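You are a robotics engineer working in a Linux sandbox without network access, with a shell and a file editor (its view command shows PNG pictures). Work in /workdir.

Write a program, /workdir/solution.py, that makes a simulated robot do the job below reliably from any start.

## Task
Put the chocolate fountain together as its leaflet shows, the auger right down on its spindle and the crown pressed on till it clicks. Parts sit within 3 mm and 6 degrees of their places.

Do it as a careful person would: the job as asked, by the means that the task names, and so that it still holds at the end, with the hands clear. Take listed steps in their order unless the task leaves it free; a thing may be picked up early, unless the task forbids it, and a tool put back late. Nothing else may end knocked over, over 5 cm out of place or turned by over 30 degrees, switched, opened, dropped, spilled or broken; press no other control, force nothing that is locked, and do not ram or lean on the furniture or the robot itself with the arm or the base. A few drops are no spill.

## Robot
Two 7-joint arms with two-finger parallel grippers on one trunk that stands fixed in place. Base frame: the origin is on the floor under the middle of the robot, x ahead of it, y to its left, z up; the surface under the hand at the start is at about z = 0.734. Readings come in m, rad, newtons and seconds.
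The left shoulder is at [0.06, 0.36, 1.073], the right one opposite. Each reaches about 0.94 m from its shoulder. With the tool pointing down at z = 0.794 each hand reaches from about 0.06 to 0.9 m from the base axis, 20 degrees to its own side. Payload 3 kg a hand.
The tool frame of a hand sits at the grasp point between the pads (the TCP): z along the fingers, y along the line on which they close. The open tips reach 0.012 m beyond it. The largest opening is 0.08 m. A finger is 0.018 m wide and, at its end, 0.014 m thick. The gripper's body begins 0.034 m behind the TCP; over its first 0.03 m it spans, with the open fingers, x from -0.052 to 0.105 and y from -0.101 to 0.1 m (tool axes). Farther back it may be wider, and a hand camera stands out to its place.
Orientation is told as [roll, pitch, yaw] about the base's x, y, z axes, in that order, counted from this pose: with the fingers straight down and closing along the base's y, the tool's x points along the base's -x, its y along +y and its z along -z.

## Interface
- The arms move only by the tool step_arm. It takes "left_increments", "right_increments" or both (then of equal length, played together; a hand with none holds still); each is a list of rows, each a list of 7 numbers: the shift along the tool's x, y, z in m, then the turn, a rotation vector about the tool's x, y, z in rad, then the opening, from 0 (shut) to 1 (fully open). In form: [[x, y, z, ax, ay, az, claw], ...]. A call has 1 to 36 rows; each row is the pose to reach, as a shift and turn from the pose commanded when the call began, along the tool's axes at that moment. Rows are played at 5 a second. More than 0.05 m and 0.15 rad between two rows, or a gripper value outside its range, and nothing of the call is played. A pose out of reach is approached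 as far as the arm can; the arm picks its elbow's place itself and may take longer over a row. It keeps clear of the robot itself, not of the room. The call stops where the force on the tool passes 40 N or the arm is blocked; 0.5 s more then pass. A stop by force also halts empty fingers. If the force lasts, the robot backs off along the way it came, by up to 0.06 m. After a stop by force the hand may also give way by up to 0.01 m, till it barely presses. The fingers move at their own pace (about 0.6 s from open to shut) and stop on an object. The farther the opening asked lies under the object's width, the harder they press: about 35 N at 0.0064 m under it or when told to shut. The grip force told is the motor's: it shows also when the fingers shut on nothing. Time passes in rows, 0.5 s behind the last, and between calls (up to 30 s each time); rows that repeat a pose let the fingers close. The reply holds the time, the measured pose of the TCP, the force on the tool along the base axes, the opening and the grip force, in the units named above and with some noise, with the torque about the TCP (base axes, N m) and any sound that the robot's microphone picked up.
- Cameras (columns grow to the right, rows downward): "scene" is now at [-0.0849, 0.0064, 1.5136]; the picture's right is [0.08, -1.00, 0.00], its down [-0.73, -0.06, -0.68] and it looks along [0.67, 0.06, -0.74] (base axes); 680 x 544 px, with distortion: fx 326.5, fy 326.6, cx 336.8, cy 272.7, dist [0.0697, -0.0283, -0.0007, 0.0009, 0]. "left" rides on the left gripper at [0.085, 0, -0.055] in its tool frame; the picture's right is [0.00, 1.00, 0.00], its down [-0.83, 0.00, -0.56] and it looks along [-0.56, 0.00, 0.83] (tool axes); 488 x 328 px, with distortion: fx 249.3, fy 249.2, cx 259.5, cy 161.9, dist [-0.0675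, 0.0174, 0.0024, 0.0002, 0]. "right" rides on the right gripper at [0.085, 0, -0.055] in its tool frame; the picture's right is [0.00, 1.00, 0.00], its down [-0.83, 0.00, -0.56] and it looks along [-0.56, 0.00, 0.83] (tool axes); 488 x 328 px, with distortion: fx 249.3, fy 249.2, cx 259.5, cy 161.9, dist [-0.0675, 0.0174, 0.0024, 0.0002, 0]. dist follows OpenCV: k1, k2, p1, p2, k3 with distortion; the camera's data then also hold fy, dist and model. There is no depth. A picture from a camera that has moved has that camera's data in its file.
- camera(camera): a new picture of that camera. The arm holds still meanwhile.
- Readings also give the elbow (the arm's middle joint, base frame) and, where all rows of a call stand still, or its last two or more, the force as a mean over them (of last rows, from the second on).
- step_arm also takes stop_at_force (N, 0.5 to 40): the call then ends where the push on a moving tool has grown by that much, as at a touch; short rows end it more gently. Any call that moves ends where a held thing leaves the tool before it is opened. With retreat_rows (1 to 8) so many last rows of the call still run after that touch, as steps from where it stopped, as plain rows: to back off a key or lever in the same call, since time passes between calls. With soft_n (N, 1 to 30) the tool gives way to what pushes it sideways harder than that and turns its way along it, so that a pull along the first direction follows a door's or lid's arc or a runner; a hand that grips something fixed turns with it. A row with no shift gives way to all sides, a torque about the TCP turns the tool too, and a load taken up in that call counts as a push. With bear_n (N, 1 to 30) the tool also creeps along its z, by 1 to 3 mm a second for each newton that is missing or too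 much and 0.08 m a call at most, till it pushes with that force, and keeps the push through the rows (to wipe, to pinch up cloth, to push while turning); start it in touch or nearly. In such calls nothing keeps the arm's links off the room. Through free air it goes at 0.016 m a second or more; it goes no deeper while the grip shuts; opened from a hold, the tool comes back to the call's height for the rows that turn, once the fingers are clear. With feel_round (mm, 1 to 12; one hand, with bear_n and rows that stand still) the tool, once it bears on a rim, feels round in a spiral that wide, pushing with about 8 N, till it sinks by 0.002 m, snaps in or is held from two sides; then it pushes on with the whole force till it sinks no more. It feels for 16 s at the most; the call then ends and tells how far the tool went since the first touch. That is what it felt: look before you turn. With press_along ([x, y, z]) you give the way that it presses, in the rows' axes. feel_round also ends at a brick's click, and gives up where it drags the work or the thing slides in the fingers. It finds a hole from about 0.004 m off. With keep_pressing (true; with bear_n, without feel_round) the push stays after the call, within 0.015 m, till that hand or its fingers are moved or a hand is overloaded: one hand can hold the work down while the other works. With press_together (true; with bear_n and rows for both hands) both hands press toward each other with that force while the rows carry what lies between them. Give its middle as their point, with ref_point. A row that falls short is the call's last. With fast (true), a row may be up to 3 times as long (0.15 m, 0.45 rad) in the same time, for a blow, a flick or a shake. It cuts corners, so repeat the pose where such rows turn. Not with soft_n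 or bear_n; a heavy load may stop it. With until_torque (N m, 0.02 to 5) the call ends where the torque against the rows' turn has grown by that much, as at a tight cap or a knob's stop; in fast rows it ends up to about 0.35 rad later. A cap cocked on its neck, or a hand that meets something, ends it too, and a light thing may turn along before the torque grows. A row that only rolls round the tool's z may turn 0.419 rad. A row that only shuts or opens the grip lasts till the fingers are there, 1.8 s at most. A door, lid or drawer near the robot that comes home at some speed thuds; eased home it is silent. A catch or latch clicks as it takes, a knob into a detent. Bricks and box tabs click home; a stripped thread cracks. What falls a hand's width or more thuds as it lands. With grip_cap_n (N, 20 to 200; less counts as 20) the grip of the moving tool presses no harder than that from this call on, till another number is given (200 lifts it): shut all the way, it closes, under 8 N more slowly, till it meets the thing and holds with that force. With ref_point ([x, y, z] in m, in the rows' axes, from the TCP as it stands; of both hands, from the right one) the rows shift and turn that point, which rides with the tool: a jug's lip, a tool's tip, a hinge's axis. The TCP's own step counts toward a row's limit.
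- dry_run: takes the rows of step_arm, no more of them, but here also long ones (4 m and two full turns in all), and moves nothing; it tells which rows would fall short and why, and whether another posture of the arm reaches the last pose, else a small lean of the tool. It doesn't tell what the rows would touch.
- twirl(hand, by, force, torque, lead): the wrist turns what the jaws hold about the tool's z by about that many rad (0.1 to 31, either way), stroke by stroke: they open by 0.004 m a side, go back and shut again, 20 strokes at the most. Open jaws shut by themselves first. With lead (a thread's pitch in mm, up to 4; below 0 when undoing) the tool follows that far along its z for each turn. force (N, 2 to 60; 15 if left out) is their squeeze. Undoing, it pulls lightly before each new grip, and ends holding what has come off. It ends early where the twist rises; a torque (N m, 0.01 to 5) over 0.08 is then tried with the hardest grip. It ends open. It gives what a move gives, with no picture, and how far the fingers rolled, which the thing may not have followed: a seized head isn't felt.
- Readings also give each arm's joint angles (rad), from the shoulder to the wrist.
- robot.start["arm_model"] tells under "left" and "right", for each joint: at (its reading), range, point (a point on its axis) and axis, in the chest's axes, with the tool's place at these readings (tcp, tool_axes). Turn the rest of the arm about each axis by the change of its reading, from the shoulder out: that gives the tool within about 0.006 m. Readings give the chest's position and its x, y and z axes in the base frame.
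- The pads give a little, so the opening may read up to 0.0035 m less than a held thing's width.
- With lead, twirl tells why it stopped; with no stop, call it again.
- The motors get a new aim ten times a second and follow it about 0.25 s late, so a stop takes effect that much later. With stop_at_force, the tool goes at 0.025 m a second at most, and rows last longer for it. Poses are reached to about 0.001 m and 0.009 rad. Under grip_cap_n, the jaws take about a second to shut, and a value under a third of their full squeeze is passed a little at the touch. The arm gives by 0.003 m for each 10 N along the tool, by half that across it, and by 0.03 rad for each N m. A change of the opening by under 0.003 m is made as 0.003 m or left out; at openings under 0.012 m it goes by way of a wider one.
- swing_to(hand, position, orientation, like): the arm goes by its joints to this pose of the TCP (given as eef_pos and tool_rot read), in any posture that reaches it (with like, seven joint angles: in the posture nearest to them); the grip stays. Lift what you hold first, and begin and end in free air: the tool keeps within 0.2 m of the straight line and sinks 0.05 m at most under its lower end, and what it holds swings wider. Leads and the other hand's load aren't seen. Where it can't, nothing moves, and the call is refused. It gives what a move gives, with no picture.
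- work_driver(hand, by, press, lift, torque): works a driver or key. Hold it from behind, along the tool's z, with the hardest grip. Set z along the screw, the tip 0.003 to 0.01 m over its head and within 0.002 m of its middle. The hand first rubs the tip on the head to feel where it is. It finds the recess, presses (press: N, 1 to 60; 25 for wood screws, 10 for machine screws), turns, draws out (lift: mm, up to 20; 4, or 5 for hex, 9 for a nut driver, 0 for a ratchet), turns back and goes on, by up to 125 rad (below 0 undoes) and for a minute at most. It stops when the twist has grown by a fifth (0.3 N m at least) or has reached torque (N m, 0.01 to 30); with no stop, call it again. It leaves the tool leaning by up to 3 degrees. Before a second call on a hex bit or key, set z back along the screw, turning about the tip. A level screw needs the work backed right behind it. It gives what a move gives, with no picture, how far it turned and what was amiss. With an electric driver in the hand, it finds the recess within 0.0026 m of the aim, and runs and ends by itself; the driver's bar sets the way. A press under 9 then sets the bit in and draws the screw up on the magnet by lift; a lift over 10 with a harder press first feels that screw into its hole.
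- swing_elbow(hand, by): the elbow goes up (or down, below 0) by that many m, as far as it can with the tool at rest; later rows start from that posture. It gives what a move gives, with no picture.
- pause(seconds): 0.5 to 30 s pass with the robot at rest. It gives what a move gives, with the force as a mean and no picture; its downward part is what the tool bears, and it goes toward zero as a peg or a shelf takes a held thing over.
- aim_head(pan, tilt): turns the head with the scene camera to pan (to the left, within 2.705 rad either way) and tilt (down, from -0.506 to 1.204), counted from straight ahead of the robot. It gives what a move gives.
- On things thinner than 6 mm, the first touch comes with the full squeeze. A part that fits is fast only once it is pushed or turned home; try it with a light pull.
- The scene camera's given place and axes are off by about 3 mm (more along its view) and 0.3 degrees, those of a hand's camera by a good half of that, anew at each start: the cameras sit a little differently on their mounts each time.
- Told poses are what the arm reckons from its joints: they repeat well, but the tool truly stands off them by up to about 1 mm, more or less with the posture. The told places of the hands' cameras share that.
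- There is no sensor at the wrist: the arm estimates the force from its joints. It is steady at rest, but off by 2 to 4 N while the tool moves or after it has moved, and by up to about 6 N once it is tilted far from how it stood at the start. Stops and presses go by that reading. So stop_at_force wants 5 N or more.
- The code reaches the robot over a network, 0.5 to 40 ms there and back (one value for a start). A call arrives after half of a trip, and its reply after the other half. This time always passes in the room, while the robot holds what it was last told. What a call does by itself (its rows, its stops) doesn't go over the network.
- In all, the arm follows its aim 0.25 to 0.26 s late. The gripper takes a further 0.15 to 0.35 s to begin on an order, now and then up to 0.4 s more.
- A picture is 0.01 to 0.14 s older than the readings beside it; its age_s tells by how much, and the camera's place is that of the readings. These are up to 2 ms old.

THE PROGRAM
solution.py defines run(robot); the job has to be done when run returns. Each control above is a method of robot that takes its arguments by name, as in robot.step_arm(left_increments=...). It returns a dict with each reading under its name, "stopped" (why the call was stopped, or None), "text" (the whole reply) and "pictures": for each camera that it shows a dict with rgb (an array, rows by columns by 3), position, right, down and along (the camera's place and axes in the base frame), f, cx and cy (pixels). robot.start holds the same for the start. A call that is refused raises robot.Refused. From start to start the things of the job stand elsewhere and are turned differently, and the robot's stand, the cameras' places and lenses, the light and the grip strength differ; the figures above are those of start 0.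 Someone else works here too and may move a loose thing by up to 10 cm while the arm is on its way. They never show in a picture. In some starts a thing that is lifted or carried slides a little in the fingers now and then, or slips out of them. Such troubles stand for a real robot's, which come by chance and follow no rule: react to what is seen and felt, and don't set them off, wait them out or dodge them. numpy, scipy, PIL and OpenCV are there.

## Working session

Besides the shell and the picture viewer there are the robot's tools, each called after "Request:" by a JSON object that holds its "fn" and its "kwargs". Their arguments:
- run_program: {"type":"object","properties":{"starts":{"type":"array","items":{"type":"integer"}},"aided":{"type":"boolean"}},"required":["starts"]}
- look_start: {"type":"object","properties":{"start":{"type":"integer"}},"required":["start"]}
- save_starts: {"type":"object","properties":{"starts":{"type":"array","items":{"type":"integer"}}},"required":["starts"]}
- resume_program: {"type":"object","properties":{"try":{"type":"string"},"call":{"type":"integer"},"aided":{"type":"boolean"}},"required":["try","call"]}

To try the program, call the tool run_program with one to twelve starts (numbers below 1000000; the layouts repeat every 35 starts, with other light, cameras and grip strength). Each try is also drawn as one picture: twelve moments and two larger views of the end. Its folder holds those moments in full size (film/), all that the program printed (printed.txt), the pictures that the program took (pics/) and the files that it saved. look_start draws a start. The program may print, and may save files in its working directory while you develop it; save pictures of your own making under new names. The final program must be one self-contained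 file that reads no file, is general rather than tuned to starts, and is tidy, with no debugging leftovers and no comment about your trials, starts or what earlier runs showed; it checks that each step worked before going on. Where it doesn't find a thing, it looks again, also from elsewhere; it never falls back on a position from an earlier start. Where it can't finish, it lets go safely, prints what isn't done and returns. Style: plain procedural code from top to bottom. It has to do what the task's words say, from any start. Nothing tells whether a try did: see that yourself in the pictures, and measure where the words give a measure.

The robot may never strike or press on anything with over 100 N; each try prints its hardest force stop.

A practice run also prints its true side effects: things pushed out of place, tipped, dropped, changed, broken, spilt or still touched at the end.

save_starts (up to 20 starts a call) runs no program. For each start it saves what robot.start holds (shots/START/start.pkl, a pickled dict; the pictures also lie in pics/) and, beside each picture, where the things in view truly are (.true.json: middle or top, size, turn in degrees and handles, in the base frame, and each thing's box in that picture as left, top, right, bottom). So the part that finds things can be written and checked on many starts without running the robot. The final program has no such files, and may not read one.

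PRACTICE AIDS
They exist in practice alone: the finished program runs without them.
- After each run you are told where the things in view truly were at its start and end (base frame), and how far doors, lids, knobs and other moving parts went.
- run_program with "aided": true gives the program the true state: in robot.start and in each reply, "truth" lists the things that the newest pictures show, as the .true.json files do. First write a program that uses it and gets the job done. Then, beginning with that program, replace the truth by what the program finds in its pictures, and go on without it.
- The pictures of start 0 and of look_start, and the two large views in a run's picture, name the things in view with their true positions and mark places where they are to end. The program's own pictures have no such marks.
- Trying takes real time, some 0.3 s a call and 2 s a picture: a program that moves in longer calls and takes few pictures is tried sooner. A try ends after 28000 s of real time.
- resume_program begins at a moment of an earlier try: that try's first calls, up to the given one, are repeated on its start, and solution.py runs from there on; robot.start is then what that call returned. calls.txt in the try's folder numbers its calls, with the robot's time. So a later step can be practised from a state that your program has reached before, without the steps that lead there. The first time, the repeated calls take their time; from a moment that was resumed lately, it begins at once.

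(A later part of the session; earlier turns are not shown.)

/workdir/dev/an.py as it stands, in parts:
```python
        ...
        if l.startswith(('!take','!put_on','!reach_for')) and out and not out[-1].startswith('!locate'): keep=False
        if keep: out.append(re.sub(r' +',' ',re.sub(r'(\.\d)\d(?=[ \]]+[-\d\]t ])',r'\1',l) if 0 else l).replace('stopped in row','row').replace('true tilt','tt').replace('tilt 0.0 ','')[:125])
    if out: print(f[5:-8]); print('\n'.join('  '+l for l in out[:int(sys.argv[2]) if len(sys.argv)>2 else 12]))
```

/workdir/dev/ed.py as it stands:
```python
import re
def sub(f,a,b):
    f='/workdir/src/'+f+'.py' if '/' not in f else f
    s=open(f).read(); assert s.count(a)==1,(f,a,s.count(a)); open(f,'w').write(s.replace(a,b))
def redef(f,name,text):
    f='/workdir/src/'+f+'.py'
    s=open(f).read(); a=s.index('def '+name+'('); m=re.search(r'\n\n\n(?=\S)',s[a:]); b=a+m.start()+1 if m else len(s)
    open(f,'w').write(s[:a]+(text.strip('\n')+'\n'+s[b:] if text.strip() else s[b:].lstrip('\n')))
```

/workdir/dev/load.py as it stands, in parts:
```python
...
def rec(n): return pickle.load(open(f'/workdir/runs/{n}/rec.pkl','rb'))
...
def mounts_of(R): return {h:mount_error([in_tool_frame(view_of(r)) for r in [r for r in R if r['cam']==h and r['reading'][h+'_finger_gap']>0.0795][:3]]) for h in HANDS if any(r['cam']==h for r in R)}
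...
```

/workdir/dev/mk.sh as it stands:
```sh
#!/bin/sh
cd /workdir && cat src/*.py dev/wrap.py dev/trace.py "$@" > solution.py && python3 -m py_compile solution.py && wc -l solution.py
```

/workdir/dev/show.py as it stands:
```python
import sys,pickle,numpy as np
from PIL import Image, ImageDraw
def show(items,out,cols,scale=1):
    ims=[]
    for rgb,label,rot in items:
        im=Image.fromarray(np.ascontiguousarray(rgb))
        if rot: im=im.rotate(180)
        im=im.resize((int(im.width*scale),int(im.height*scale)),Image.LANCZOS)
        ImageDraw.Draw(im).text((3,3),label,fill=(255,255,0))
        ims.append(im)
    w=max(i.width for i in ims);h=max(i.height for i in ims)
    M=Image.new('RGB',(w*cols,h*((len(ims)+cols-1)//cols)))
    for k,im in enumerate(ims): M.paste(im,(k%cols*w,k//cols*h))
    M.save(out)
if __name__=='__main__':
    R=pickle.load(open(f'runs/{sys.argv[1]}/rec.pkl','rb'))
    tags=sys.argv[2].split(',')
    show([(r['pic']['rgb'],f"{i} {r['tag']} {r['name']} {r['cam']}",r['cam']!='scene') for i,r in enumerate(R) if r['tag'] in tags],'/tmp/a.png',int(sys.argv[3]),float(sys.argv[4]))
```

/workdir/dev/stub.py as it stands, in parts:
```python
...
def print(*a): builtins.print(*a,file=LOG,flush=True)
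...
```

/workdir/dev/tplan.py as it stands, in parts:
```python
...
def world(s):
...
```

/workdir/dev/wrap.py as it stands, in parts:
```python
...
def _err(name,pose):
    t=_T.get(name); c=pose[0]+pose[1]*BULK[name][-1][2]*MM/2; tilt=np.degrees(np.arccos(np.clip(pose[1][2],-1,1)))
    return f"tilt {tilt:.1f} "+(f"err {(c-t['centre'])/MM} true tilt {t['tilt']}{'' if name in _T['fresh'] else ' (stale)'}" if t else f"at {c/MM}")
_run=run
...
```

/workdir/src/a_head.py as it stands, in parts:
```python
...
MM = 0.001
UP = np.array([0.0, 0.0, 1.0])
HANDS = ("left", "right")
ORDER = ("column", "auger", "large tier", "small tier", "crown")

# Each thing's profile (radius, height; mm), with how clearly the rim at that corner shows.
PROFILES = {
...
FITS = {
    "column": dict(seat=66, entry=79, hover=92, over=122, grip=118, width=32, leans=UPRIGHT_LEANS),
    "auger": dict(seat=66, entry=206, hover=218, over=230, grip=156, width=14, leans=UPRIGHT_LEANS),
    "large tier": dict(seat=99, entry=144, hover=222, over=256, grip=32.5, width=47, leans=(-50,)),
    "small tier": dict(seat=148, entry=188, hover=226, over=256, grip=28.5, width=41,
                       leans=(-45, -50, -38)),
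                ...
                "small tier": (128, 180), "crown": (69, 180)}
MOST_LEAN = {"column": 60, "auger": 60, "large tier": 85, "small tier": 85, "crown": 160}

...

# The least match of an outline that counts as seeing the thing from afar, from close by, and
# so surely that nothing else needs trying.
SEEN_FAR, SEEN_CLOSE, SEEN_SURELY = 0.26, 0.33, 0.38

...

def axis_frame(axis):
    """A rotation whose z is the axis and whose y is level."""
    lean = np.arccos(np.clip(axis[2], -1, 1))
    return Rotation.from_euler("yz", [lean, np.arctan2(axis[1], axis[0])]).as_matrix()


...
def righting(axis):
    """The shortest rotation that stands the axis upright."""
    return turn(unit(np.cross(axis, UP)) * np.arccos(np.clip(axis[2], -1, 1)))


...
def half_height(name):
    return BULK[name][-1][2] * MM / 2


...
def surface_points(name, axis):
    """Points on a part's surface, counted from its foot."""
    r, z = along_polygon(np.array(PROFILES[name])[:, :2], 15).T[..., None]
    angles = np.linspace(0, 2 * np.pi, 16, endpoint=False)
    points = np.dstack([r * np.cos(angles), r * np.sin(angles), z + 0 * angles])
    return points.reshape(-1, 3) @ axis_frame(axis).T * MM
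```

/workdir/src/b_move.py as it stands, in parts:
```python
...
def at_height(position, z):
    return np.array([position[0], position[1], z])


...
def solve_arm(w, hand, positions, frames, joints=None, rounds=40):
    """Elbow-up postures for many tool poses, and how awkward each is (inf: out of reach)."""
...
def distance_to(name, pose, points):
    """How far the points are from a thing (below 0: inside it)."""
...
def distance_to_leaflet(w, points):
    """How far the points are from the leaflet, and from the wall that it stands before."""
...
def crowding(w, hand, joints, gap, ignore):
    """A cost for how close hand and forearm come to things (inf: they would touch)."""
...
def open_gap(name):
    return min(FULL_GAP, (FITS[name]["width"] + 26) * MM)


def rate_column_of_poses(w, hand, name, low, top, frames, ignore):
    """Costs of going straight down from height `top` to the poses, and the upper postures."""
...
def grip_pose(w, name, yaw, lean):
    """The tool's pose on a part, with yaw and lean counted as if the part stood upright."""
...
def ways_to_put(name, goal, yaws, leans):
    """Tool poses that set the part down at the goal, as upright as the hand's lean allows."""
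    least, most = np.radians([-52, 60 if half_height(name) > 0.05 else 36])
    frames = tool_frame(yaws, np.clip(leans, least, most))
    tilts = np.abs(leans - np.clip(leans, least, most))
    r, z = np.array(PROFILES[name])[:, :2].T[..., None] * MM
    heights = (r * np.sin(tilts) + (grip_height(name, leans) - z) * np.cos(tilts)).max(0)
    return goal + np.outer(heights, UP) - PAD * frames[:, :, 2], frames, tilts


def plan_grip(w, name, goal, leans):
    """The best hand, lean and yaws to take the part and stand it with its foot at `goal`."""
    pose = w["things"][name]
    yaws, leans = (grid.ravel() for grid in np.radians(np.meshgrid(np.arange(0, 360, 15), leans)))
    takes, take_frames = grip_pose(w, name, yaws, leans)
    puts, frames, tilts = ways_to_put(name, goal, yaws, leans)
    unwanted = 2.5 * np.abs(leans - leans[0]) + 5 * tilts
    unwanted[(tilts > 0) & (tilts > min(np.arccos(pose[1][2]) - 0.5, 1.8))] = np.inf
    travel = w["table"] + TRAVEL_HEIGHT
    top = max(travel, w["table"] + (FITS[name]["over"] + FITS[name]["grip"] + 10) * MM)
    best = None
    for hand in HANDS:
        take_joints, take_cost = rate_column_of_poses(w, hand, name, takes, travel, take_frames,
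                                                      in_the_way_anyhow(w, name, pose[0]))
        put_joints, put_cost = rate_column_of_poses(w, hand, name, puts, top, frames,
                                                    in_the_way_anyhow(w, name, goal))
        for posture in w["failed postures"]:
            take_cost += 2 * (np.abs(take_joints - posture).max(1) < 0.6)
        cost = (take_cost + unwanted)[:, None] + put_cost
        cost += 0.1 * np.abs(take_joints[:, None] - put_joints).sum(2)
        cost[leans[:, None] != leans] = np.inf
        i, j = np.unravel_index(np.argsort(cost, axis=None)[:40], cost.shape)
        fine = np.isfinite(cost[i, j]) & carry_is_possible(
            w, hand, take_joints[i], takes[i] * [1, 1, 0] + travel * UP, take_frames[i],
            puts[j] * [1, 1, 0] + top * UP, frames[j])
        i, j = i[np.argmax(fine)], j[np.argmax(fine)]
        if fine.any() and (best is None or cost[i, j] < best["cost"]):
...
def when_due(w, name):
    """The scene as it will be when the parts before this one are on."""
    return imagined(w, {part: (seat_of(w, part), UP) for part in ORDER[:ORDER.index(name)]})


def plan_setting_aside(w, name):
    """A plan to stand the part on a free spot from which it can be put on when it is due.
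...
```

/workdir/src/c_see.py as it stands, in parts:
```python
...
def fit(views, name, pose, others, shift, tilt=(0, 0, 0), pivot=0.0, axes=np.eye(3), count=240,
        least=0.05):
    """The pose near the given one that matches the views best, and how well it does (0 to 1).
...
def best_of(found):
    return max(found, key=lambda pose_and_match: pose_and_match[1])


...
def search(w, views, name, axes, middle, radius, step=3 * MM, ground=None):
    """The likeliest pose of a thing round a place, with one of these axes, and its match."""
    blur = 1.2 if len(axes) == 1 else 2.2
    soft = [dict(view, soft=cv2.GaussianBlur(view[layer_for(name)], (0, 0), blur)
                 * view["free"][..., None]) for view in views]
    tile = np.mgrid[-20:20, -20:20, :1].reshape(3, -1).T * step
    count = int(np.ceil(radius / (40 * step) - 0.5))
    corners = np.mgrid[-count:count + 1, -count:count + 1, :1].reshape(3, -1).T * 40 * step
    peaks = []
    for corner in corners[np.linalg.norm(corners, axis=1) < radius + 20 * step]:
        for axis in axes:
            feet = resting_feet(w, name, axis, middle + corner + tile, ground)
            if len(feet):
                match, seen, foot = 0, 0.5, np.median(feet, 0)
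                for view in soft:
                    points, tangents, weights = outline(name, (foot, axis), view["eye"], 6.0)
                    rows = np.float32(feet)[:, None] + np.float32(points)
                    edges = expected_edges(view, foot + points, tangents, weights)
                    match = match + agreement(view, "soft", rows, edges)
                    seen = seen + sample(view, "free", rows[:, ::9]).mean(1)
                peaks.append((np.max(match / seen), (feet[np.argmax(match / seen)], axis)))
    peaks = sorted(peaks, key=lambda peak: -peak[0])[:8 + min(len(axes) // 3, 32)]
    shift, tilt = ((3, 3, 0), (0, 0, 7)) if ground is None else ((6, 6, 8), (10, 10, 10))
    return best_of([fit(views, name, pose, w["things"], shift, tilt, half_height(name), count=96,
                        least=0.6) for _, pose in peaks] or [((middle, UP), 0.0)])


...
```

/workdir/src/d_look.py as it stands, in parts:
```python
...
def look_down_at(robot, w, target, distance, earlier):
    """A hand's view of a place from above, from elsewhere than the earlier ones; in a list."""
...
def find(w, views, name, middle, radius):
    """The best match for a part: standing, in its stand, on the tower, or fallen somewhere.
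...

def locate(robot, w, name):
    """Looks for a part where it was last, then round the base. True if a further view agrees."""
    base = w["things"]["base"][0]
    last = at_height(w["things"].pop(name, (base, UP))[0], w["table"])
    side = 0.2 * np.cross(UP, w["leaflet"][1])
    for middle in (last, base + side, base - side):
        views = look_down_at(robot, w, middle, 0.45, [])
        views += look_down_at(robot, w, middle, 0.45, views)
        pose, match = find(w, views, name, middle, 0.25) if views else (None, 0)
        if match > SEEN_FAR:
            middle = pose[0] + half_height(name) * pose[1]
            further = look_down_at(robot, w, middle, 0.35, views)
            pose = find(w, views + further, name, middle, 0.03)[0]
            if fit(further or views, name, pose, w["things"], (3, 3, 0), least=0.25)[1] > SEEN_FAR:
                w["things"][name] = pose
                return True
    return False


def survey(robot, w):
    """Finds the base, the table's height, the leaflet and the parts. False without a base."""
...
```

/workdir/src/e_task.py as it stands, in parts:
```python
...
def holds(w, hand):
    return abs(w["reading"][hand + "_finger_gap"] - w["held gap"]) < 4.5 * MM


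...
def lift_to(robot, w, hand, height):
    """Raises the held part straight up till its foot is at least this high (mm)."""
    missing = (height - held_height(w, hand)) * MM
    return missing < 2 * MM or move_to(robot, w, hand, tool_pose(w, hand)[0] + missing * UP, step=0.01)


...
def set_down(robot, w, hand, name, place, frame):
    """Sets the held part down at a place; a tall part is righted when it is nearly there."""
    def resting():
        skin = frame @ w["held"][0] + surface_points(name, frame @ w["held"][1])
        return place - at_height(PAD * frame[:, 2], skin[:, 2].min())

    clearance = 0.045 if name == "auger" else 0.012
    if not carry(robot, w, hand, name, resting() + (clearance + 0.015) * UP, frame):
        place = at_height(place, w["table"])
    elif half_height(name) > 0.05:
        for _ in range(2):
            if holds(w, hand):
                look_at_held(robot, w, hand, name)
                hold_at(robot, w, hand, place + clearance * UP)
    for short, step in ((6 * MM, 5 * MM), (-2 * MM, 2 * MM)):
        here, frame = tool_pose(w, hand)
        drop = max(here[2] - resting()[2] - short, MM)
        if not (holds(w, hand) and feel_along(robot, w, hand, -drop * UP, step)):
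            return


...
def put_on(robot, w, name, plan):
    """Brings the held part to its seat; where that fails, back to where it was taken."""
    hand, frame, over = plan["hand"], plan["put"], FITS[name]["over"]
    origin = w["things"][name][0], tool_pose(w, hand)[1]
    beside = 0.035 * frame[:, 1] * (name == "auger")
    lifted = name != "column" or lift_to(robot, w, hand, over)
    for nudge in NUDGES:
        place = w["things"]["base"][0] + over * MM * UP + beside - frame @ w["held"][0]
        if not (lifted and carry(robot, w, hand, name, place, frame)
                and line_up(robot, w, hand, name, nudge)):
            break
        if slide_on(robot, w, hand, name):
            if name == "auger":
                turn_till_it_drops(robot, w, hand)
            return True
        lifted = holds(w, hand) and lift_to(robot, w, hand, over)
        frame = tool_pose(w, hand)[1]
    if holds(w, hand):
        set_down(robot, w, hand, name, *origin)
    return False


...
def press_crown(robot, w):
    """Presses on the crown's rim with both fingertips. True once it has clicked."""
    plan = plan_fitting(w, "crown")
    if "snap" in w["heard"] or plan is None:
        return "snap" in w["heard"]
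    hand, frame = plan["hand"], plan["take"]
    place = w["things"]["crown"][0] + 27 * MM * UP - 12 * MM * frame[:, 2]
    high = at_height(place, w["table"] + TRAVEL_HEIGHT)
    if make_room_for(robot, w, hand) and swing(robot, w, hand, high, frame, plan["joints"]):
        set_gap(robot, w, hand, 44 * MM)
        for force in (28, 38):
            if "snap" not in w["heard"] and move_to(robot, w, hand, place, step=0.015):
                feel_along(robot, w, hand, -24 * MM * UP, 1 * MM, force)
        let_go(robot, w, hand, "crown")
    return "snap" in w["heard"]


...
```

```bash
cd /workdir && for d in runs/013*; do echo $d; grep "DROP\|  find\|set_aside\|Error" $d/log.txt | tr -s ' ' | sed 's/true tilt/tt/' | cut -c1-105 | head -8; done
```

```text
runs/013_start10
!DROP large tier h 121 r 154
! find large tier m 0.60 tilt 0.0 err [-1.1 -0.4 0.5] tt 0 r 162 z 19
! find large tier m 0.54 tilt 0.0 err [-0.5 -0.1 0.5] tt 0 r 162 z 19
runs/013_start13
!DROP auger h 225 r 49
! find auger m 0.41 tilt 0.7 err [0.2 0.2 1.9] tt 0 r 41 z 150
! find auger m 0.45 tilt 0.4 err [0.7 0.4 0.7] tt 0 r 41 z 150
runs/013_start14
!DROP auger h 214 r 64
! find auger m 0.43 tilt 1.4 err [-1.3 -0.9 0.4] tt 0 r 40 z 150
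! find auger m 0.45 tilt 0.7 err [-1. -0.3 -0.5] tt 0 r 40 z 150
runs/013_start17
!DROP crown h 226 r 75
! find crown m 0.35 tilt 11.7 err [ 0.1 -0.1 0.1] tt 12 r 78 z 107
! find crown m 0.33 tilt 12.2 err [ 0.3 0.2 -0.8] tt 12 r 78 z 107
PLAN set_aside crown left lean 30 cost 3.4 [ 0.6 0.2 -0. 1.9 -0.4 1.1 1.6] t 220.9
 !set_aside crown True
! find crown m 0.41 tilt 0.0 err [ 0. -0.1 0.5] tt 0 r 238 z 10
! find crown m 0.40 tilt 0.0 err [-0.6 -0.3 0.5] tt 0 r 238 z 10
KeyError: 'take'
runs/013_start18
!DROP small tier h 212 r 93
! find small tier m 0.45 tilt 0.0 err [ 1.5 -1.1 0.4] tt 0 r 340 z 17
! find small tier m 0.40 tilt 0.0 err [-0. -1.4 0.4] tt 0 r 340 z 17
runs/013_start19
! find column m 0.42 tilt 0.0 err [ 0.5 -0.5 0.3] tt 0 r 141 z 70
! find column m 0.43 tilt 0.0 err [ 0.1 -0.6 0.3] tt 0 r 141 z 70
!DROP auger h 117 r 120
! find auger m 0.35 tilt 90.0 err [ 0.7 -0.7 0.1] tt 90 r 107 z 12
! find auger m 0.35 tilt 90.0 err [ 1.3 -0.9 0.1] tt 90 r 107 z 12
PLAN set_aside auger NONE t 164.3
 !set_aside auger False
runs/013_start20
!DROP column h 123 r 72
! find column m 0.31 tilt 90.0 err [-324. -264. 0.7] tt 90 r 236 z 21
! find column m 0.16 tilt 90.0 err [-384.9 -255. 0.7] tt 90 r 236 z 21
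PLAN set_aside column left lean 40 cost 2.5 [ 1.3 -0. -0. 2.1 -0.6 1.7 -0.7] t 77.7
 !set_aside column True
! find column m 0.36 tilt 105.5 err [ 14.7 -188. 90.2] tt 90 r 236 z 21
! find column m 0.17 tilt 60.4 err [ -35.3 -130.9 129.2] tt 90 r 236 z 21
! find column m 0.41 tilt 90.0 err [ 0.6 -0.2 0.7] tt 90 r 236 z 21
runs/013_start21
!DROP column h 122 r 50
! find column m 0.29 tilt 86.8 err [-0.3 0.2 -3.2] tt 85 r 9 z 104
! find column m 0.23 tilt 84.9 err [ 0.9 0.4 -0.1] tt 85 r 9 z 104
PLAN set_aside column right lean -30 cost 2.8 [ 0.3 0.6 0.1 1.4 1. 1.3 -1.9] t 84.9
 !set_aside column True
! find column m 0.32 tilt 0.0 err [-0.2 2.2 0. ] tt 0 r 191 z 70
! find column m 0.34 tilt 0.0 err [-0.7 -0.8 0. ] tt 0 r 191 z 70
runs/013_start22
!DROP large tier h 258 r 27
! find large tier m 0.18 tilt 127.5 err [ 0.4 -1.3 -7.1] tt 126 r 72 z 118
! find large tier m 0.23 tilt 126.0 err [-2.5 -1.3 -2.1] tt 126 r 72 z 118
! find large tier m 0.28 tilt 117.0 err [-3.2 -3. -1.1] tt 126 r 72 z 118
! find large tier m 0.38 tilt 126.0 err [-1.4 -0.6 -2. ] tt 126 r 72 z 118
PLAN set_aside large tier left lean 80 cost 9.1 [-0. 0.7 0.1 1.1 0.7 1.7 1. ] t 170.7
 !set_aside large tier True
! find large tier m 0.27 tilt 137.0 err [ 1.1 -0.6 1.8] tt 144 r 109 z 28
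runs/013_start5
! find small tier m 0.46 tilt 0.0 err [0.5 0.6 1.5] tt 0 r 136 z 16
! find small tier m 0.40 tilt 0.0 err [-1.5 0.2 1.5] tt 0 r 136 z 16
!DROP crown h 129 r 110
! find crown m 0.43 tilt 0.0 err [ 0.4 -0.5 1.3] tt 0 r 130 z 10
! find crown m 0.44 tilt 0.0 err [ 0.4 -0.8 1.3] tt 0 r 130 z 10
KeyError: 'take'
runs/013_start7
!DROP small tier h 234 r 85
! find small tier m 0.19 tilt 128.0 err [564.7 813.9 729.7] tt 128 r 868 z -703
! find small tier m 0.30 tilt 128.0 err [138. 899.1 729.7] tt 128 r 868 z -703
! find small tier m 0.11 tilt 128.0 err [137.8 899.7 729.7] tt 128 r 868 z -703
! find small tier m 0.26 tilt 122.1 err [402.6 781.2 821.1] tt 128 r 868 z -703
runs/013_start9
!DROP auger h 225 r 47
! find auger m 0.45 tilt 0.6 err [2.2 0.2 0.2] tt 0 r 42 z 151
! find auger m 0.43 tilt 0.6 err [1.7 0.1 0.5] tt 0 r 42 z 151
! find auger m 0.41 tilt 0.0 err [32.7 24.9 25.5] tt 0 r 41 z 151
! find auger m 0.43 tilt 0.1 err [ 0.9 -0.2 -2.2] tt 0 r 41 z 151
! find auger m 0.45 tilt 1.0 err [ 1.8 -1.1 -1.2] tt 0 r 40 z 151
! find auger m 0.43 tilt 0.7 err [ 1.7 -0.1 -0.5] tt 0 r 40 z 151
! find auger m 0.46 tilt 0.7 err [ 1.5 -0.5 -1.1] tt 0 r 40 z 151
```

```bash
cd /workdir && f(){ grep -v " pic \|search\|on_tower\|(2, 2, 2)\|!take\|!reach_for" | tr -s ' ' | sed 's/true tilt/tt/;s/stopped in row/row/' | cut -c1-112; }; sed -n '/DROP/,$p' runs/013_start9/log.txt | f | grep -v "find\|locate" | head -14; echo; tail -6 runs/013_start20/log.txt | tr -s ' ' | cut -c1-110; echo; sed -n '/PLAN set_aside/,$p' runs/013_start22/log.txt | f | head -9
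```

```text
!DROP auger h 225 r 47
 !carry auger False h 225.5 F [-0.8, 0.6, -2.5] gap 0.0197
 !put_on auger False
PLAN assemble auger left lean 0 cost 0.1 [ 0.4 0.5 -0. 1.3 -0. 1.3 -2. ] t 108.7
 fit reach_for auger (7, 7, 5) m 0.59 d [ 0.8 1. -0.4] tilt 0.6 err [2.5 1.1 0.1] tt 0
 fit reach_for auger (3, 3, 3) m 0.52 d [-0.3 -0.5 0.2] tilt 0.6 err [2.2 0.5 0.3] tt 0
 reach_for auger True
 take auger True gap 0.0137 table err -0.1
 carry auger True h 230.4 F [1.1, -0.1, -2.9] gap 0.0137
 fit look_at_held auger (1.5, 1, 0) m 0.61 d [-1.2 -0.9 0. ] tilt 0.7 err [2.5 1.6 1.4] tt 1
 fit look_at_held auger (6, 1, 16) m 0.61 d [-1.3 -1. -0.5] tilt 0.5 err [2.2 1.3 0.9] tt 1
 fit see_tower column (4, 4, 0) m 0.44 d [1.7 0.3 0. ] tilt 0.0 err [ 2. 0.7 -0.8] tt 0
 line_up auger True h 218.7 F [-0.7, 0.1, -0.8] gap 0.0137
 STOP lower_to feel_along row 5 (left hand): the force on the tool changed [0.2, 0.5, 0.4] [0.0, -1.7, -0.7]

 search column x38 m 0.11 tilt 90.0 err [ 29.2 -181.8 0.7] true tilt 90
 search column x189 m 0.19 tilt 12.6 err [ -15.2 -251.5 134.7] true tilt 90
! find column m 0.13 tilt 12.6 err [ -15.2 -251.5 134.7] true tilt 90 r 236 z 21
 fit locate column (3, 3, 0) m 0.20 d [-0.1 -0. 0. ] tilt 12.6 err [ -15.3 -251.6 134.7] true tilt 90
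 !locate column False
 !assemble column False

PLAN set_aside large tier left lean 80 cost 9.1 [-0. 0.7 0.1 1.1 0.7 1.7 1. ] t 170.7
 fit reach_for large tier (7, 7, 5) m 0.39 d [1.5 2.7 2.7] tilt 130.9 err [-1. 0. -0.6] tt 131
 STOP reach_for feel_along row 9 (left hand): the force on the tool changed [-0.9, 2.9, 0.5] [-2.5, 0.0, 0.3]
 !set_aside large tier True
! find large tier m 0.27 tilt 137.0 err [ 1.1 -0.6 1.8] tt 144 r 109 z 28
! find large tier m 0.25 tilt 137.0 err [0.9 0. 1.8] tt 144 r 109 z 28
 fit locate large tier (3, 3, 0) m 0.34 d [0.3 1.6 0. ] tilt 137.0 err [1.2 1.6 1.8] tt 144
 !locate large tier True
PLAN assemble large tier NONE t 207.7
```

```bash
cd /workdir && sed -n '/DROP/,$p' runs/013_start9/log.txt | grep "slide_on\|line_up\|seen_on\|turned\|STOP\|put_on\|see_tower" | tr -s ' ' | sed 's/true tilt/tt/;s/stopped in row/row/' | cut -c1-90 | head -14; cat > dev/q1.py <<'EOF'
from load import *
R=rec('013_start20'); M=mounts_of(R)
I=[(r['pic']['rgb'],f"{i} {r['tag']} {r['cam']}",1) for i,r in enumerate(R)][-6:]
R=rec('013_start9'); I+=[(r['pic']['rgb'],f"s9 {i} {r['tag']} {r['cam']}",1) for i,r in enumerate(R) if r['tag'] in('line_up','seen_on') and r['name']=='auger'][:2]
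show(I,'/tmp/a.png',4,.62)
EOF
python3 dev/q1.py
```

```text
 !put_on auger False
 pic 18 left line_up
 fit see_tower column (4, 4, 0) m 0.44 d [1.7 0.3 0. ] tilt 0.0 err [ 2. 0.7 -0.8] tt 0
 line_up auger True h 218.7 F [-0.7, 0.1, -0.8] gap 0.0137
 STOP lower_to feel_along row 5 (left hand): the force on the tool changed [0.2, 0.5, 0.4]
 !slide_on auger False h 206.7 F [0.2, 0.5, 0.4] gap 0.0137
 !put_on auger False
 pic 27 left line_up
 fit see_tower column (4, 4, 0) m 0.38 d [0.6 0. 0. ] tilt 0.0 err [ 2.6 0.7 -0.8] tt 0
 line_up auger True h 218.5 F [0.4, -1.4, -2.4] gap 0.0139
 STOP lower_to feel_along row 5 (left hand): the force on the tool changed [-0.1, 2.0, 0.4
 !slide_on auger False h 206.9 F [-0.1, 2.0, 0.4] gap 0.0139
 !put_on auger False
 !put_on auger False
```

View /tmp/a.png

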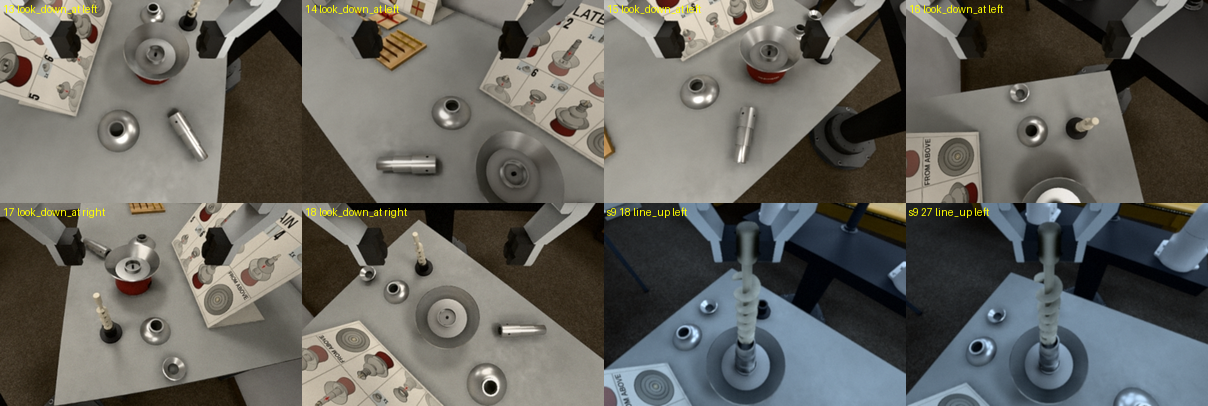

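```bash
cd /workdir; sed -n '/DROP/,$p' runs/013_start9/log.txt | grep -A5 -m1 '!slide_on' | tr -s ' ' | cut -c1-120; echo; grep -A8 -m1 'find column m 0.41' runs/013_start20/log.txt | tr -s ' ' | cut -c1-120
```

```text
 !slide_on auger False h 206.7 F [0.2, 0.5, 0.4] gap 0.0137
 !carry auger False h 229.5 F [0.5, 2.0, -1.2] gap 0.0137
 carry auger True h 126.7 F [-0.6, 1.8, 0.0] gap 0.0137
 pic 19 left look_at_held
 fit look_at_held auger (1.5, 1, 0) m 0.49 d [ 0.1 -0.8 -0. ] tilt 0.4 err [2.7 1.5 0.7] true tilt 0
 fit look_at_held auger (6, 1, 16) m 0.50 d [ 0.1 -0.8 -0.1] tilt 0.3 err [2.7 1.4 0.6] true tilt 0

! find column m 0.41 tilt 90.0 err [ 0.6 -0.2 0.7] true tilt 90 r 236 z 21
 pic 15 left look_down_at
 search column x1 m 0.06 tilt 0.0 err [ 9.4 -48.5 48.7] true tilt 90
 on_tower column m 0.07 h 78.6 tilt 0.0 err [ -31.6 -232.5 127.3] true tilt 90
 search column x38 m 0.24 tilt 90.0 err [12.1 0.2 0.7] true tilt 90
 search column x189 m 0.00 tilt 0.0 err [ 0.6 -0.2 70.7] true tilt 90
! find column m 0.21 tilt 90.0 err [12.1 0.2 0.7] true tilt 90 r 236 z 21
 fit locate column (3, 3, 0) m 0.21 d [-0.2 0.6 0. ] tilt 90.0 err [11.9 0.7 0.7] true tilt 90
 pic 16 left look_down_at
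```

```bash
cd /workdir && cat > dev/q2.py <<'EOF'
from tplan import *
R=rec('013_start9')
for i in (17,18,19):
    g=R[i]['reading']; print(i,R[i]['tag'],g['time'],g['left_eef_pos'],g['left_tool_rot'],g['left_joint angles'])
rng=np.random.default_rng(0); res={}
for s in range(0,35,3):
  for n in ('column','auger'):
    w=world(s); w.update({'failed postures':[],'table places':[f for f,_ in w['things'].values()]}); w=when_due(w,n)
    if w['leaflet']: w['table places'].append(w['leaflet'][0])
    while 1:
        a=rng.uniform(0,6.28); ax=np.array([np.cos(a),np.sin(a),0]); m=w['things'][n][0]*.5+w['things']['base'][0]*.5+rng.normal(size=3)*.08
        f=at_height(m-ax*half_height(n),w['table']+(.022 if n=='column' else .012)); P=f+surface_points(n,ax)
        if min(distance_to(o,p,P).min() for o,p in w['things'].items() if o!=n)>0 and distance_to_leaflet(w,P).min()>0: break
    w['things'][n]=(f,ax); L=np.radians([30,40,50,60]); Y,L=(g.ravel() for g in np.meshgrid(np.radians(np.arange(0,360,15)),L))
    T,F=grip_pose(w,n,Y,L); o=''
    for h in HANDS:
        j,c=solve_arm(w,h,T,F); c2=crowding(w,h,j,open_gap(n),[n]); c3=crowding(w,h,j,open_gap(n),list(w['things'])); c4=rate_column_of_poses(w,h,n,T,w['table']+.35,F,[n])[1]
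        o+=f" {h} reach+table {np.isfinite(c+c3).sum()} free {np.isfinite(c+c2).sum()} all {np.isfinite(c4).sum()}"
    print(s,n,'az %.0f'%np.degrees(a),o)
EOF
python3 dev/q2.py
```

```text
17 look_at_held 137.2 [0.7584, 0.0672, 1.1303] [-0.002, 0.002, -2.367] [0.391, 0.963, 0.03, 0.421, -0.028, 1.758, -1.965]
18 line_up 139.0 [0.7389, 0.091, 1.119] [-0.002, 0.002, -2.368] [0.365, 0.627, 0.023, 1.04, -0.016, 1.475, -1.984]
19 look_at_held 148.7 [0.7083, 0.0681, 1.0266] [0.005, 0.007, -2.402] [0.386, 0.545, 0.051, 1.412, -0.033, 1.178, -1.96]
0 column az 229  left reach+table 3 free 0 all 0 right reach+table 3 free 0 all 0
0 auger az 10  left reach+table 0 free 0 all 0 right reach+table 0 free 0 all 0
3 column az 221  left reach+table 3 free 0 all 0 right reach+table 2 free 0 all 0
3 auger az 247  left reach+table 3 free 0 all 0 right reach+table 0 free 0 all 0
6 column az 49  left reach+table 0 free 0 all 0 right reach+table 0 free 0 all 0
6 auger az 175  left reach+table 1 free 0 all 0 right reach+table 3 free 0 all 0
9 column az 141  left reach+table 2 free 2 all 0 right reach+table 0 free 0 all 0
9 auger az 146  left reach+table 0 free 0 all 0 right reach+table 3 free 3 all 3
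12 column az 131  left reach+table 0 free 0 all 0 right reach+table 3 free 3 all 3
12 auger az 190  left reach+table 3 free 3 all 3 right reach+table 2 free 2 all 2
15 column az 256  left reach+table 3 free 0 all 0 right reach+table 0 free 0 all 0
15 auger az 320  left reach+table 2 free 0 all 0 right reach+table 3 free 0 all 0
18 column az 149  left reach+table 2 free 0 all 0 right reach+table 0 free 0 all 0
18 auger az 296  left reach+table 0 free 0 all 0 right reach+table 3 free 0 all 0
21 column az 131  left reach+table 1 free 1 all 0 right reach+table 0 free 0 all 0
21 auger az 253  left reach+table 3 free 0 all 0 right reach+table 1 free 0 all 0
24 column az 358  left reach+table 0 free 0 all 0 right reach+table 0 free 0 all 0
24 auger az 241  left reach+table 3 free 0 all 0 right reach+table 1 free 0 all 0
27 column az 228  left reach+table 3 free 0 all 0 right reach+table 2 free 0 all 0
27 auger az 291  left reach+table 0 free 0 all 0 right reach+table 3 free 1 all 1
30 column az 281  left reach+table 3 free 0 all 0 right reach+table 3 free 0 all 0
30 auger az 253  left reach+table 3 free 0 all 0 right reach+table 1 free 0 all 0
33 column az 297  left reach+table 0 free 0 all 0 right reach+table 0 free 0 all 0
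33 auger az 141  left reach+table 1 free 1 all 0 right reach+table 3 free 3 all 3
```

```bash
cd /workdir && python3 - <<'EOF'
import sys; sys.path.insert(0,'dev')
from ed import *
A,B,C,D,E='a_head','b_move','c_see','d_look','e_task'
sub(A,'{"column": 60, "auger": 60,','{"column": 90, "auger": 90,')
sub(A,'ORDER = ("column", "auger", "large tier", "small tier", "crown")\n','ORDER = ("column", "auger", "large tier", "small tier", "crown")\nTALL = ("column", "auger")\n')
sub(A,'def axis_frame(axis):','''def tilt_of(axis):
    return np.arccos(np.clip(axis[2], -1, 1))


def axis_frame(axis):''')
sub(A,'''    lean = np.arccos(np.clip(axis[2], -1, 1))
    return Rotation.from_euler("yz", [lean, ''','''    return Rotation.from_euler("yz", [tilt_of(axis), ''')
sub(A,'* np.arccos(np.clip(axis[2], -1, 1)))','* tilt_of(axis))')
sub(B,'np.arccos(pose[1][2])','tilt_of(pose[1])')
sub(B,'np.radians([-52, 60 if half_height(name) > 0.05 else 36])','np.radians([-90, 90] if name in TALL else [-52, 36])')
sub(B,'''            take_cost += 2 * (np.abs(take_joints - posture).max(1) < 0.6)
''','''            take_cost += np.abs(take_joints - posture).max(1) < 0.6
            put_cost += np.abs(put_joints - posture).max(1) < 0.6
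''')
sub(C,'''    shift, tilt = ((3, 3, 0), (0, 0, 7)) if ground is None else ((6, 6, 8), (10, 10, 10))
    return best_of([fit(views, name, pose, w["things"], shift, tilt, half_height(name), count=96,
                        least=0.6) for''','''    slack = 14 if name in TALL and len(axes) > 1 else 4
    shift, tilt = ((slack, slack, 0), (0, 0, 7)) if ground is None else ((slack, slack, 8), [10] * 3)
    return best_of([fit(views, name, pose, w["things"], shift, tilt, half_height(name),
                        count=24 * slack, least=0.6) for''')
redef(D,'locate','''
def locate(robot, w, name):
    """Looks for a part where it was last, then round the base. True if a further view agrees."""
    base = w["things"]["base"][0]
    last = at_height(w["things"].pop(name, (base, UP))[0], w["table"])
    side = np.cross(UP, w["leaflet"][1])
    for middle in [last] + [base + aside * side for aside in (0.2, -0.2, 0, 0.42, -0.42)]:
        views = look_down_at(robot, w, middle, 0.45, [])
        views += look_down_at(robot, w, middle, 0.45, views)
        pose, match = find(w, views, name, middle, 0.3) if views else (None, 0)
        if match > SEEN_FAINTLY:
            middle = pose[0] + half_height(name) * pose[1]
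            further = look_down_at(robot, w, middle, 0.35, views)
            pose, match = find(w, views + further, name, middle, 0.03)
            agrees = fit(further or views, name, pose, w["things"], (4, 4, 0), least=0.25)[1]
            if match > SEEN_FAINTLY and agrees > SEEN_FAR:
                w["things"][name] = pose
                return True
    return False
''')
sub(A,'''# The least match of an outline that counts as seeing the thing from afar, from close by, and
# so surely that nothing else needs trying.
SEEN_FAR, SEEN_CLOSE, SEEN_SURELY = 0.26, 0.33, 0.38''','''# The least match of an outline that is worth another look, that counts as seeing the thing
# from afar and from close by, and that leaves nothing else to try.
SEEN_FAINTLY, SEEN_FAR, SEEN_CLOSE, SEEN_SURELY = 0.18, 0.26, 0.31, 0.38''')
sub(E,'hand, frame = plan["hand"], plan["take"]','hand, frame = plan["hand"], grip_pose(w, "crown", plan["yaw"], plan["lean"])[1]')
sub(E,'''    beside = 0.035 * frame[:, 1] * (name == "auger")
    lifted = name != "column" or lift_to(robot, w, hand, over)
''','''    inward = w["chest"] + w["arms"][hand]["point"][0] - w["things"]["base"][0]
    beside = np.copysign(0.035, inward @ frame[:, 1]) * frame[:, 1] * (name == "auger")
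    lifted = name not in TALL or lift_to(robot, w, hand, over)
''')
sub(E,'''    if holds(w, hand):
        set_down(robot, w, hand, name, *origin)''','''    if holds(w, hand):
        w["failed postures"].append(np.array(w["reading"][hand + "_joint angles"]))
        set_down(robot, w, hand, name, *origin)''')
sub(E,'elif half_height(name) > 0.05:','elif name in TALL:')
sub(E,'+ missing * UP, step=0.01)','+ missing * UP, step=0.016)')
EOF
cat > dev/q3.py <<'EOF'
from tplan import *
rng=np.random.default_rng(0); o=''
for s in range(0,35,3):
  for n in ('column','auger'):
    w=world(s); w.update({'failed postures':[],'table places':[f for f,_ in w['things'].values()]}); w=when_due(w,n)
    if w['leaflet']: w['table places'].append(w['leaflet'][0])
    while 1:
        a=rng.uniform(0,6.28); ax=np.array([np.cos(a),np.sin(a),0]); m=w['things'][n][0]*.5+w['things']['base'][0]*.5+rng.normal(size=3)*.08
        f=at_height(m-ax*half_height(n),w['table']+(.022 if n=='column' else .012)); P=f+surface_points(n,ax)
        if min(distance_to(o,p,P).min() for o,p in w['things'].items() if o!=n)>0 and distance_to_leaflet(w,P).min()>0: break
    w['things'][n]=(f,ax); Y,L=(g.ravel() for g in np.meshgrid(np.radians(np.arange(0,360,15)),np.radians(np.arange(-90,91,10))))
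    T,F=grip_pose(w,n,Y,L); k=sum(np.isfinite(rate_column_of_poses(w,h,n,T,w['table']+.35,F,[n])[1]).sum() for h in HANDS)
    p=k and plan_setting_aside(w,n); g=f+ax*FITS[n]['grip']*MM
    o+=f"{s}{n[0]} r{np.linalg.norm((g-w['things']['base'][0])[:2])/MM:.0f} takes {k} "+(f"lean {np.degrees(p['lean']):.0f}" if p else 'NONE')+' | '
print(o)
EOF
python3 dev/q3.py; dev/mk.sh
```

```text
0c r119 takes 0 NONE | 0a r138 takes 0 NONE | 3c r145 takes 0 NONE | 3a r245 takes 0 NONE | 6c r213 takes 6 lean 80 | 6a r192 takes 0 NONE | 9c r287 takes 10 lean -70 | 9a r271 takes 15 lean 40 | 12c r288 takes 26 lean 40 | 12a r209 takes 19 lean 40 | 15c r132 takes 0 NONE | 15a r232 takes 0 NONE | 18c r102 takes 0 NONE | 18a r232 takes 0 NONE | 21c r121 takes 0 NONE | 21a r191 takes 0 NONE | 24c r142 takes 0 NONE | 24a r205 takes 0 NONE | 27c r161 takes 12 lean -90 | 27a r229 takes 8 lean -60 | 30c r142 takes 0 NONE | 30a r166 takes 0 NONE | 33c r131 takes 0 NONE | 33a r133 takes 4 lean -60 | 
1366 solution.py
```

Request:
{"fn": "run_program", "kwargs": {"starts": [60,61,62,63,64,65,66,67,68,69]}}

```text
start 60: the program ran to its end; ended at 309 s after 183 calls; force stops 0; side effects: none; picture: runs/014_start60/film.png
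truly, at the start (base frame, m): fountain base middle [0.683, -0.002, 0.776], turned 136.0 degrees; fountain column middle [0.586, 0.122, 0.797], turned -17.0 degrees; fountain auger middle [0.487, 0.029, 0.82], turned -144.0 degrees; large fountain tier middle [0.866, 0.182, 0.746], turned 137.0 degrees; small fountain tier middle [0.625, -0.164, 0.744], turned -132.0 degrees; fountain crown middle [0.514, -0.113, 0.738], turned 51.0 degrees; auger stand middle [0.487, 0.029, 0.749], turned -144.0 degrees
truly, at the end (base frame, m): fountain base middle [0.683, -0.002, 0.776], turned 136.0 degrees; fountain column middle [0.683, -0.002, 0.863], turned -30.0 degrees; fountain auger middle [0.683, -0.002, 0.878], turned -159.0 degrees; large fountain tier middle [0.683, -0.002, 0.845], turned 100.0 degrees; small fountain tier middle [0.683, -0.002, 0.892], turned -101.0 degrees; fountain crown middle [0.683, -0.002, 0.932], turned 66.0 degrees
The fountain is put together.

start 61: the program ran to its end; ended at 214 s after 140 calls; force stops 0; side effects: none; picture: runs/014_start61/film.png
truly, at the start (base frame, m): fountain base middle [0.656, 0.184, 0.783], turned -122.0 degrees; fountain column middle [0.749, 0.277, 0.804], turned 49.0 degrees; fountain auger middle [0.49, 0.197, 0.827], turned -115.0 degrees; large fountain tier middle [0.82, 0.437, 0.753], turned -169.0 degrees; small fountain tier middle [0.605, -0.026, 0.751], turned 131.0 degrees; fountain crown middle [0.493, 0.065, 0.745], turned 62.0 degrees; auger stand middle [0.49, 0.197, 0.757], turned -115.0 degrees
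truly, at the end (base frame, m): fountain base middle [0.656, 0.184, 0.783], turned -122.0 degrees; fountain column middle [0.656, 0.185, 0.87], turned 33.0 degrees; fountain auger middle [0.656, 0.184, 0.885], turned -114.0 degrees; large fountain tier middle [0.656, 0.184, 0.852], turned 116.0 degrees; small fountain tier middle [0.656, 0.185, 0.899], turned 161.0 degrees; fountain crown middle [0.656, 0.185, 0.939], turned 77.0 degrees
The fountain is put together.

start 62: the program ran to its end; ended at 106 s after 39 calls; force stops 0; side effects: none; picture: runs/014_start62/film.png
truly, at the start (base frame, m): fountain base middle [0.693, 0.115, 0.784], turned -29.0 degrees; fountain column middle [0.759, 0.256, 0.805], turned -4.0 degrees; fountain auger middle [0.551, 0.021, 0.828], turned -106.0 degrees; large fountain tier middle [0.909, 0.244, 0.754], turned -50.0 degrees; small fountain tier middle [0.699, -0.15, 0.752], turned 160.0 degrees; fountain crown middle [0.569, -0.11, 0.746], turned -131.0 degrees; auger stand middle [0.551, 0.021, 0.758], turned -106.0 degrees
truly, at the end (base frame, m): fountain base middle [0.693, 0.115, 0.784], turned -29.0 degrees; fountain column middle [0.848, 0.164, 0.757], turned 60.0 degrees; fountain auger middle [0.551, 0.021, 0.828], turned -106.0 degrees; large fountain tier middle [0.909, 0.244, 0.754], turned -50.0 degrees; small fountain tier middle [0.699, -0.15, 0.752], turned 160.0 degrees; fountain crown middle [0.569, -0.11, 0.746], turned -131.0 degrees
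Not done: these parts are not on the fountain: column, auger, large tier, small tier, crown

start 63: the program ran to its end; ended at 225 s after 145 calls; force stops 0; side effects: none; picture: runs/014_start63/film.png
truly, at the start (base frame, m): fountain base middle [0.729, 0.093, 0.775], turned -30.0 degrees; fountain column middle [0.708, 0.336, 0.796], turned 58.0 degrees; fountain auger middle [0.497, 0.016, 0.819], turned -133.0 degrees; large fountain tier middle [0.877, 0.249, 0.745], turned 93.0 degrees; small fountain tier middle [0.597, -0.033, 0.743], turned -153.0 degrees; fountain crown middle [0.446, -0.07, 0.737], turned 136.0 degrees; auger stand middle [0.497, 0.016, 0.749], turned -133.0 degrees; fountain leaflet middle [0.848, -0.181, 0.859], turned -137.0 degrees
truly, at the end (base frame, m): fountain base middle [0.729, 0.093, 0.775], turned -30.0 degrees; fountain column middle [0.729, 0.093, 0.862], turned 43.0 degrees; fountain auger middle [0.729, 0.093, 0.877], turned -153.0 degrees; large fountain tier middle [0.729, 0.093, 0.844], turned 34.0 degrees; small fountain tier middle [0.729, 0.093, 0.891], turned -151.0 degrees; fountain crown middle [0.729, 0.093, 0.931], turned 166.0 degrees
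The fountain is put together.

start 64: the program ran to its end; ended at 397 s after 244 calls; force stops 0; side effects: none; picture: runs/014_start64/film.png
truly, at the start (base frame, m): fountain base middle [0.681, 0.041, 0.771], turned -123.0 degrees; fountain column middle [0.582, 0.211, 0.792], turned -173.0 degrees; fountain auger middle [0.495, 0.059, 0.815], turned -119.0 degrees; large fountain tier middle [0.806, 0.233, 0.741], turned 47.0 degrees; small fountain tier middle [0.592, -0.119, 0.739], turned 63.0 degrees; fountain crown middle [0.452, -0.027, 0.733], turned -124.0 degrees; auger stand middle [0.495, 0.059, 0.744], turned -119.0 degrees; fountain leaflet middle [0.916, -0.115, 0.854], turned -142.0 degrees
truly, at the end (base frame, m): fountain base middle [0.681, 0.041, 0.771], turned -123.0 degrees; fountain column middle [0.681, 0.042, 0.858], turned 172.0 degrees; fountain auger middle [0.681, 0.042, 0.873], turned -121.0 degrees; large fountain tier middle [0.681, 0.041, 0.84], turned 15.0 degrees; small fountain tier middle [0.681, 0.042, 0.887], turned 106.0 degrees; fountain crown middle [0.681, 0.042, 0.927], turned -105.0 degrees
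The fountain is put together.

start 65: the program ran to its end; ended at 226 s after 145 calls; force stops 0; side effects: none; picture: runs/014_start65/film.png
truly, at the start (base frame, m): fountain base middle [0.677, 0.108, 0.781], turned -98.0 degrees; fountain column middle [0.609, 0.315, 0.802], turned -179.0 degrees; fountain auger middle [0.573, -0.013, 0.825], turned -106.0 degrees; large fountain tier middle [0.739, 0.313, 0.751], turned 55.0 degrees; small fountain tier middle [0.766, -0.12, 0.749], turned -14.0 degrees; fountain crown middle [0.656, -0.097, 0.743], turned 132.0 degrees; auger stand middle [0.573, -0.013, 0.754], turned -106.0 degrees
truly, at the end (base frame, m): fountain base middle [0.677, 0.108, 0.781], turned -98.0 degrees; fountain column middle [0.676, 0.108, 0.868], turned 166.0 degrees; fountain auger middle [0.677, 0.108, 0.883], turned -93.0 degrees; large fountain tier middle [0.676, 0.108, 0.85], turned 25.0 degrees; small fountain tier middle [0.677, 0.108, 0.897], turned 1.0 degrees; fountain crown middle [0.676, 0.108, 0.937], turned 146.0 degrees
The fountain is put together.

start 66: the program ran to its end; ended at 238 s after 149 calls; force stops 0; side effects: none; picture: runs/014_start66/film.png
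truly, at the start (base frame, m): fountain base middle [0.584, 0.094, 0.778], turned -6.0 degrees; fountain column middle [0.532, 0.245, 0.799], turned 76.0 degrees; fountain auger middle [0.432, -0.042, 0.822], turned -92.0 degrees; large fountain tier middle [0.699, 0.304, 0.748], turned -41.0 degrees; small fountain tier middle [0.644, -0.106, 0.746], turned -13.0 degrees; fountain crown middle [0.54, -0.112, 0.74], turned 149.0 degrees; auger stand middle [0.432, -0.042, 0.751], turned -92.0 degrees
truly, at the end (base frame, m): fountain base middle [0.584, 0.094, 0.778], turned -6.0 degrees; fountain column middle [0.584, 0.095, 0.865], turned 60.0 degrees; fountain auger middle [0.584, 0.094, 0.88], turned -78.0 degrees; large fountain tier middle [0.584, 0.095, 0.847], turned -87.0 degrees; small fountain tier middle [0.584, 0.095, 0.894], turned 2.0 degrees; fountain crown middle [0.584, 0.095, 0.934], turned 164.0 degrees
The fountain is put together.

start 67: the program ran to its end; ended at 381 s after 243 calls; force stops 0; side effects: none; picture: runs/014_start67/film.png
truly, at the start (base frame, m): fountain base middle [0.693, 0.267, 0.786], turned 148.0 degrees; fountain column middle [0.553, 0.365, 0.807], turned -28.0 degrees; fountain auger middle [0.504, 0.252, 0.83], turned -138.0 degrees; large fountain tier middle [0.728, 0.513, 0.756], turned -164.0 degrees; small fountain tier middle [0.405, 0.115, 0.754], turned -132.0 degrees; fountain crown middle [0.573, 0.096, 0.748], turned 0.0 degrees; auger stand middle [0.504, 0.252, 0.76], turned -138.0 degrees
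truly, at the end (base frame, m): fountain base middle [0.693, 0.267, 0.786], turned 148.0 degrees; fountain column middle [0.693, 0.267, 0.873], turned -44.0 degrees; fountain auger middle [0.693, 0.267, 0.888], turned -137.0 degrees; large fountain tier middle [0.694, 0.267, 0.855], turned 166.0 degrees; small fountain tier middle [0.693, 0.267, 0.902], turned -154.0 degrees; fountain crown middle [0.693, 0.267, 0.942], turned 23.0 degrees
The fountain is put together.

start 68: the program ran to its end; ended at 260 s after 165 calls; force stops 0; side effects: none; picture: runs/014_start68/film.png
truly, at the start (base frame, m): fountain base middle [0.695, 0.112, 0.773], turned -123.0 degrees; fountain column middle [0.717, 0.309, 0.794], turned 46.0 degrees; fountain auger middle [0.55, -0.012, 0.817], turned -119.0 degrees; large fountain tier middle [0.889, 0.293, 0.743], turned 52.0 degrees; small fountain tier middle [0.627, -0.123, 0.741], turned 13.0 degrees; fountain crown middle [0.447, 0.015, 0.735], turned 53.0 degrees; auger stand middle [0.55, -0.012, 0.747], turned -119.0 degrees
truly, at the end (base frame, m): fountain base middle [0.695, 0.112, 0.773], turned -123.0 degrees; fountain column middle [0.696, 0.112, 0.86], turned 31.0 degrees; fountain auger middle [0.695, 0.112, 0.875], turned -122.0 degrees; large fountain tier middle [0.696, 0.111, 0.842], turned -8.0 degrees; small fountain tier middle [0.696, 0.112, 0.889], turned 57.0 degrees; fountain crown middle [0.696, 0.112, 0.929], turned 68.0 degrees
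The fountain is put together.

start 69: the program ran to its end; ended at 231 s after 145 calls; force stops 0; side effects: none; picture: runs/014_start69/film.png
truly, at the start (base frame, m): fountain base middle [0.609, 0.125, 0.784], turned -72.0 degrees; fountain column middle [0.509, 0.38, 0.805], turned -59.0 degrees; fountain auger middle [0.57, -0.043, 0.828], turned -111.0 degrees; large fountain tier middle [0.67, 0.361, 0.754], turned 89.0 degrees; small fountain tier middle [0.709, -0.113, 0.752], turned -5.0 degrees; fountain crown middle [0.461, -0.106, 0.746], turned 15.0 degrees; fountain leaflet middle [0.893, 0.099, 0.868], turned -88.0 degrees; auger stand middle [0.57, -0.043, 0.758], turned -111.0 degrees
truly, at the end (base frame, m): fountain base middle [0.609, 0.125, 0.784], turned -72.0 degrees; fountain column middle [0.609, 0.125, 0.871], turned -89.0 degrees; fountain auger middle [0.609, 0.125, 0.886], turned -130.0 degrees; large fountain tier middle [0.609, 0.124, 0.853], turned 59.0 degrees; small fountain tier middle [0.609, 0.125, 0.9], turned 85.0 degrees; fountain crown middle [0.609, 0.125, 0.94], turned 45.0 degrees
The fountain is put together.
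```

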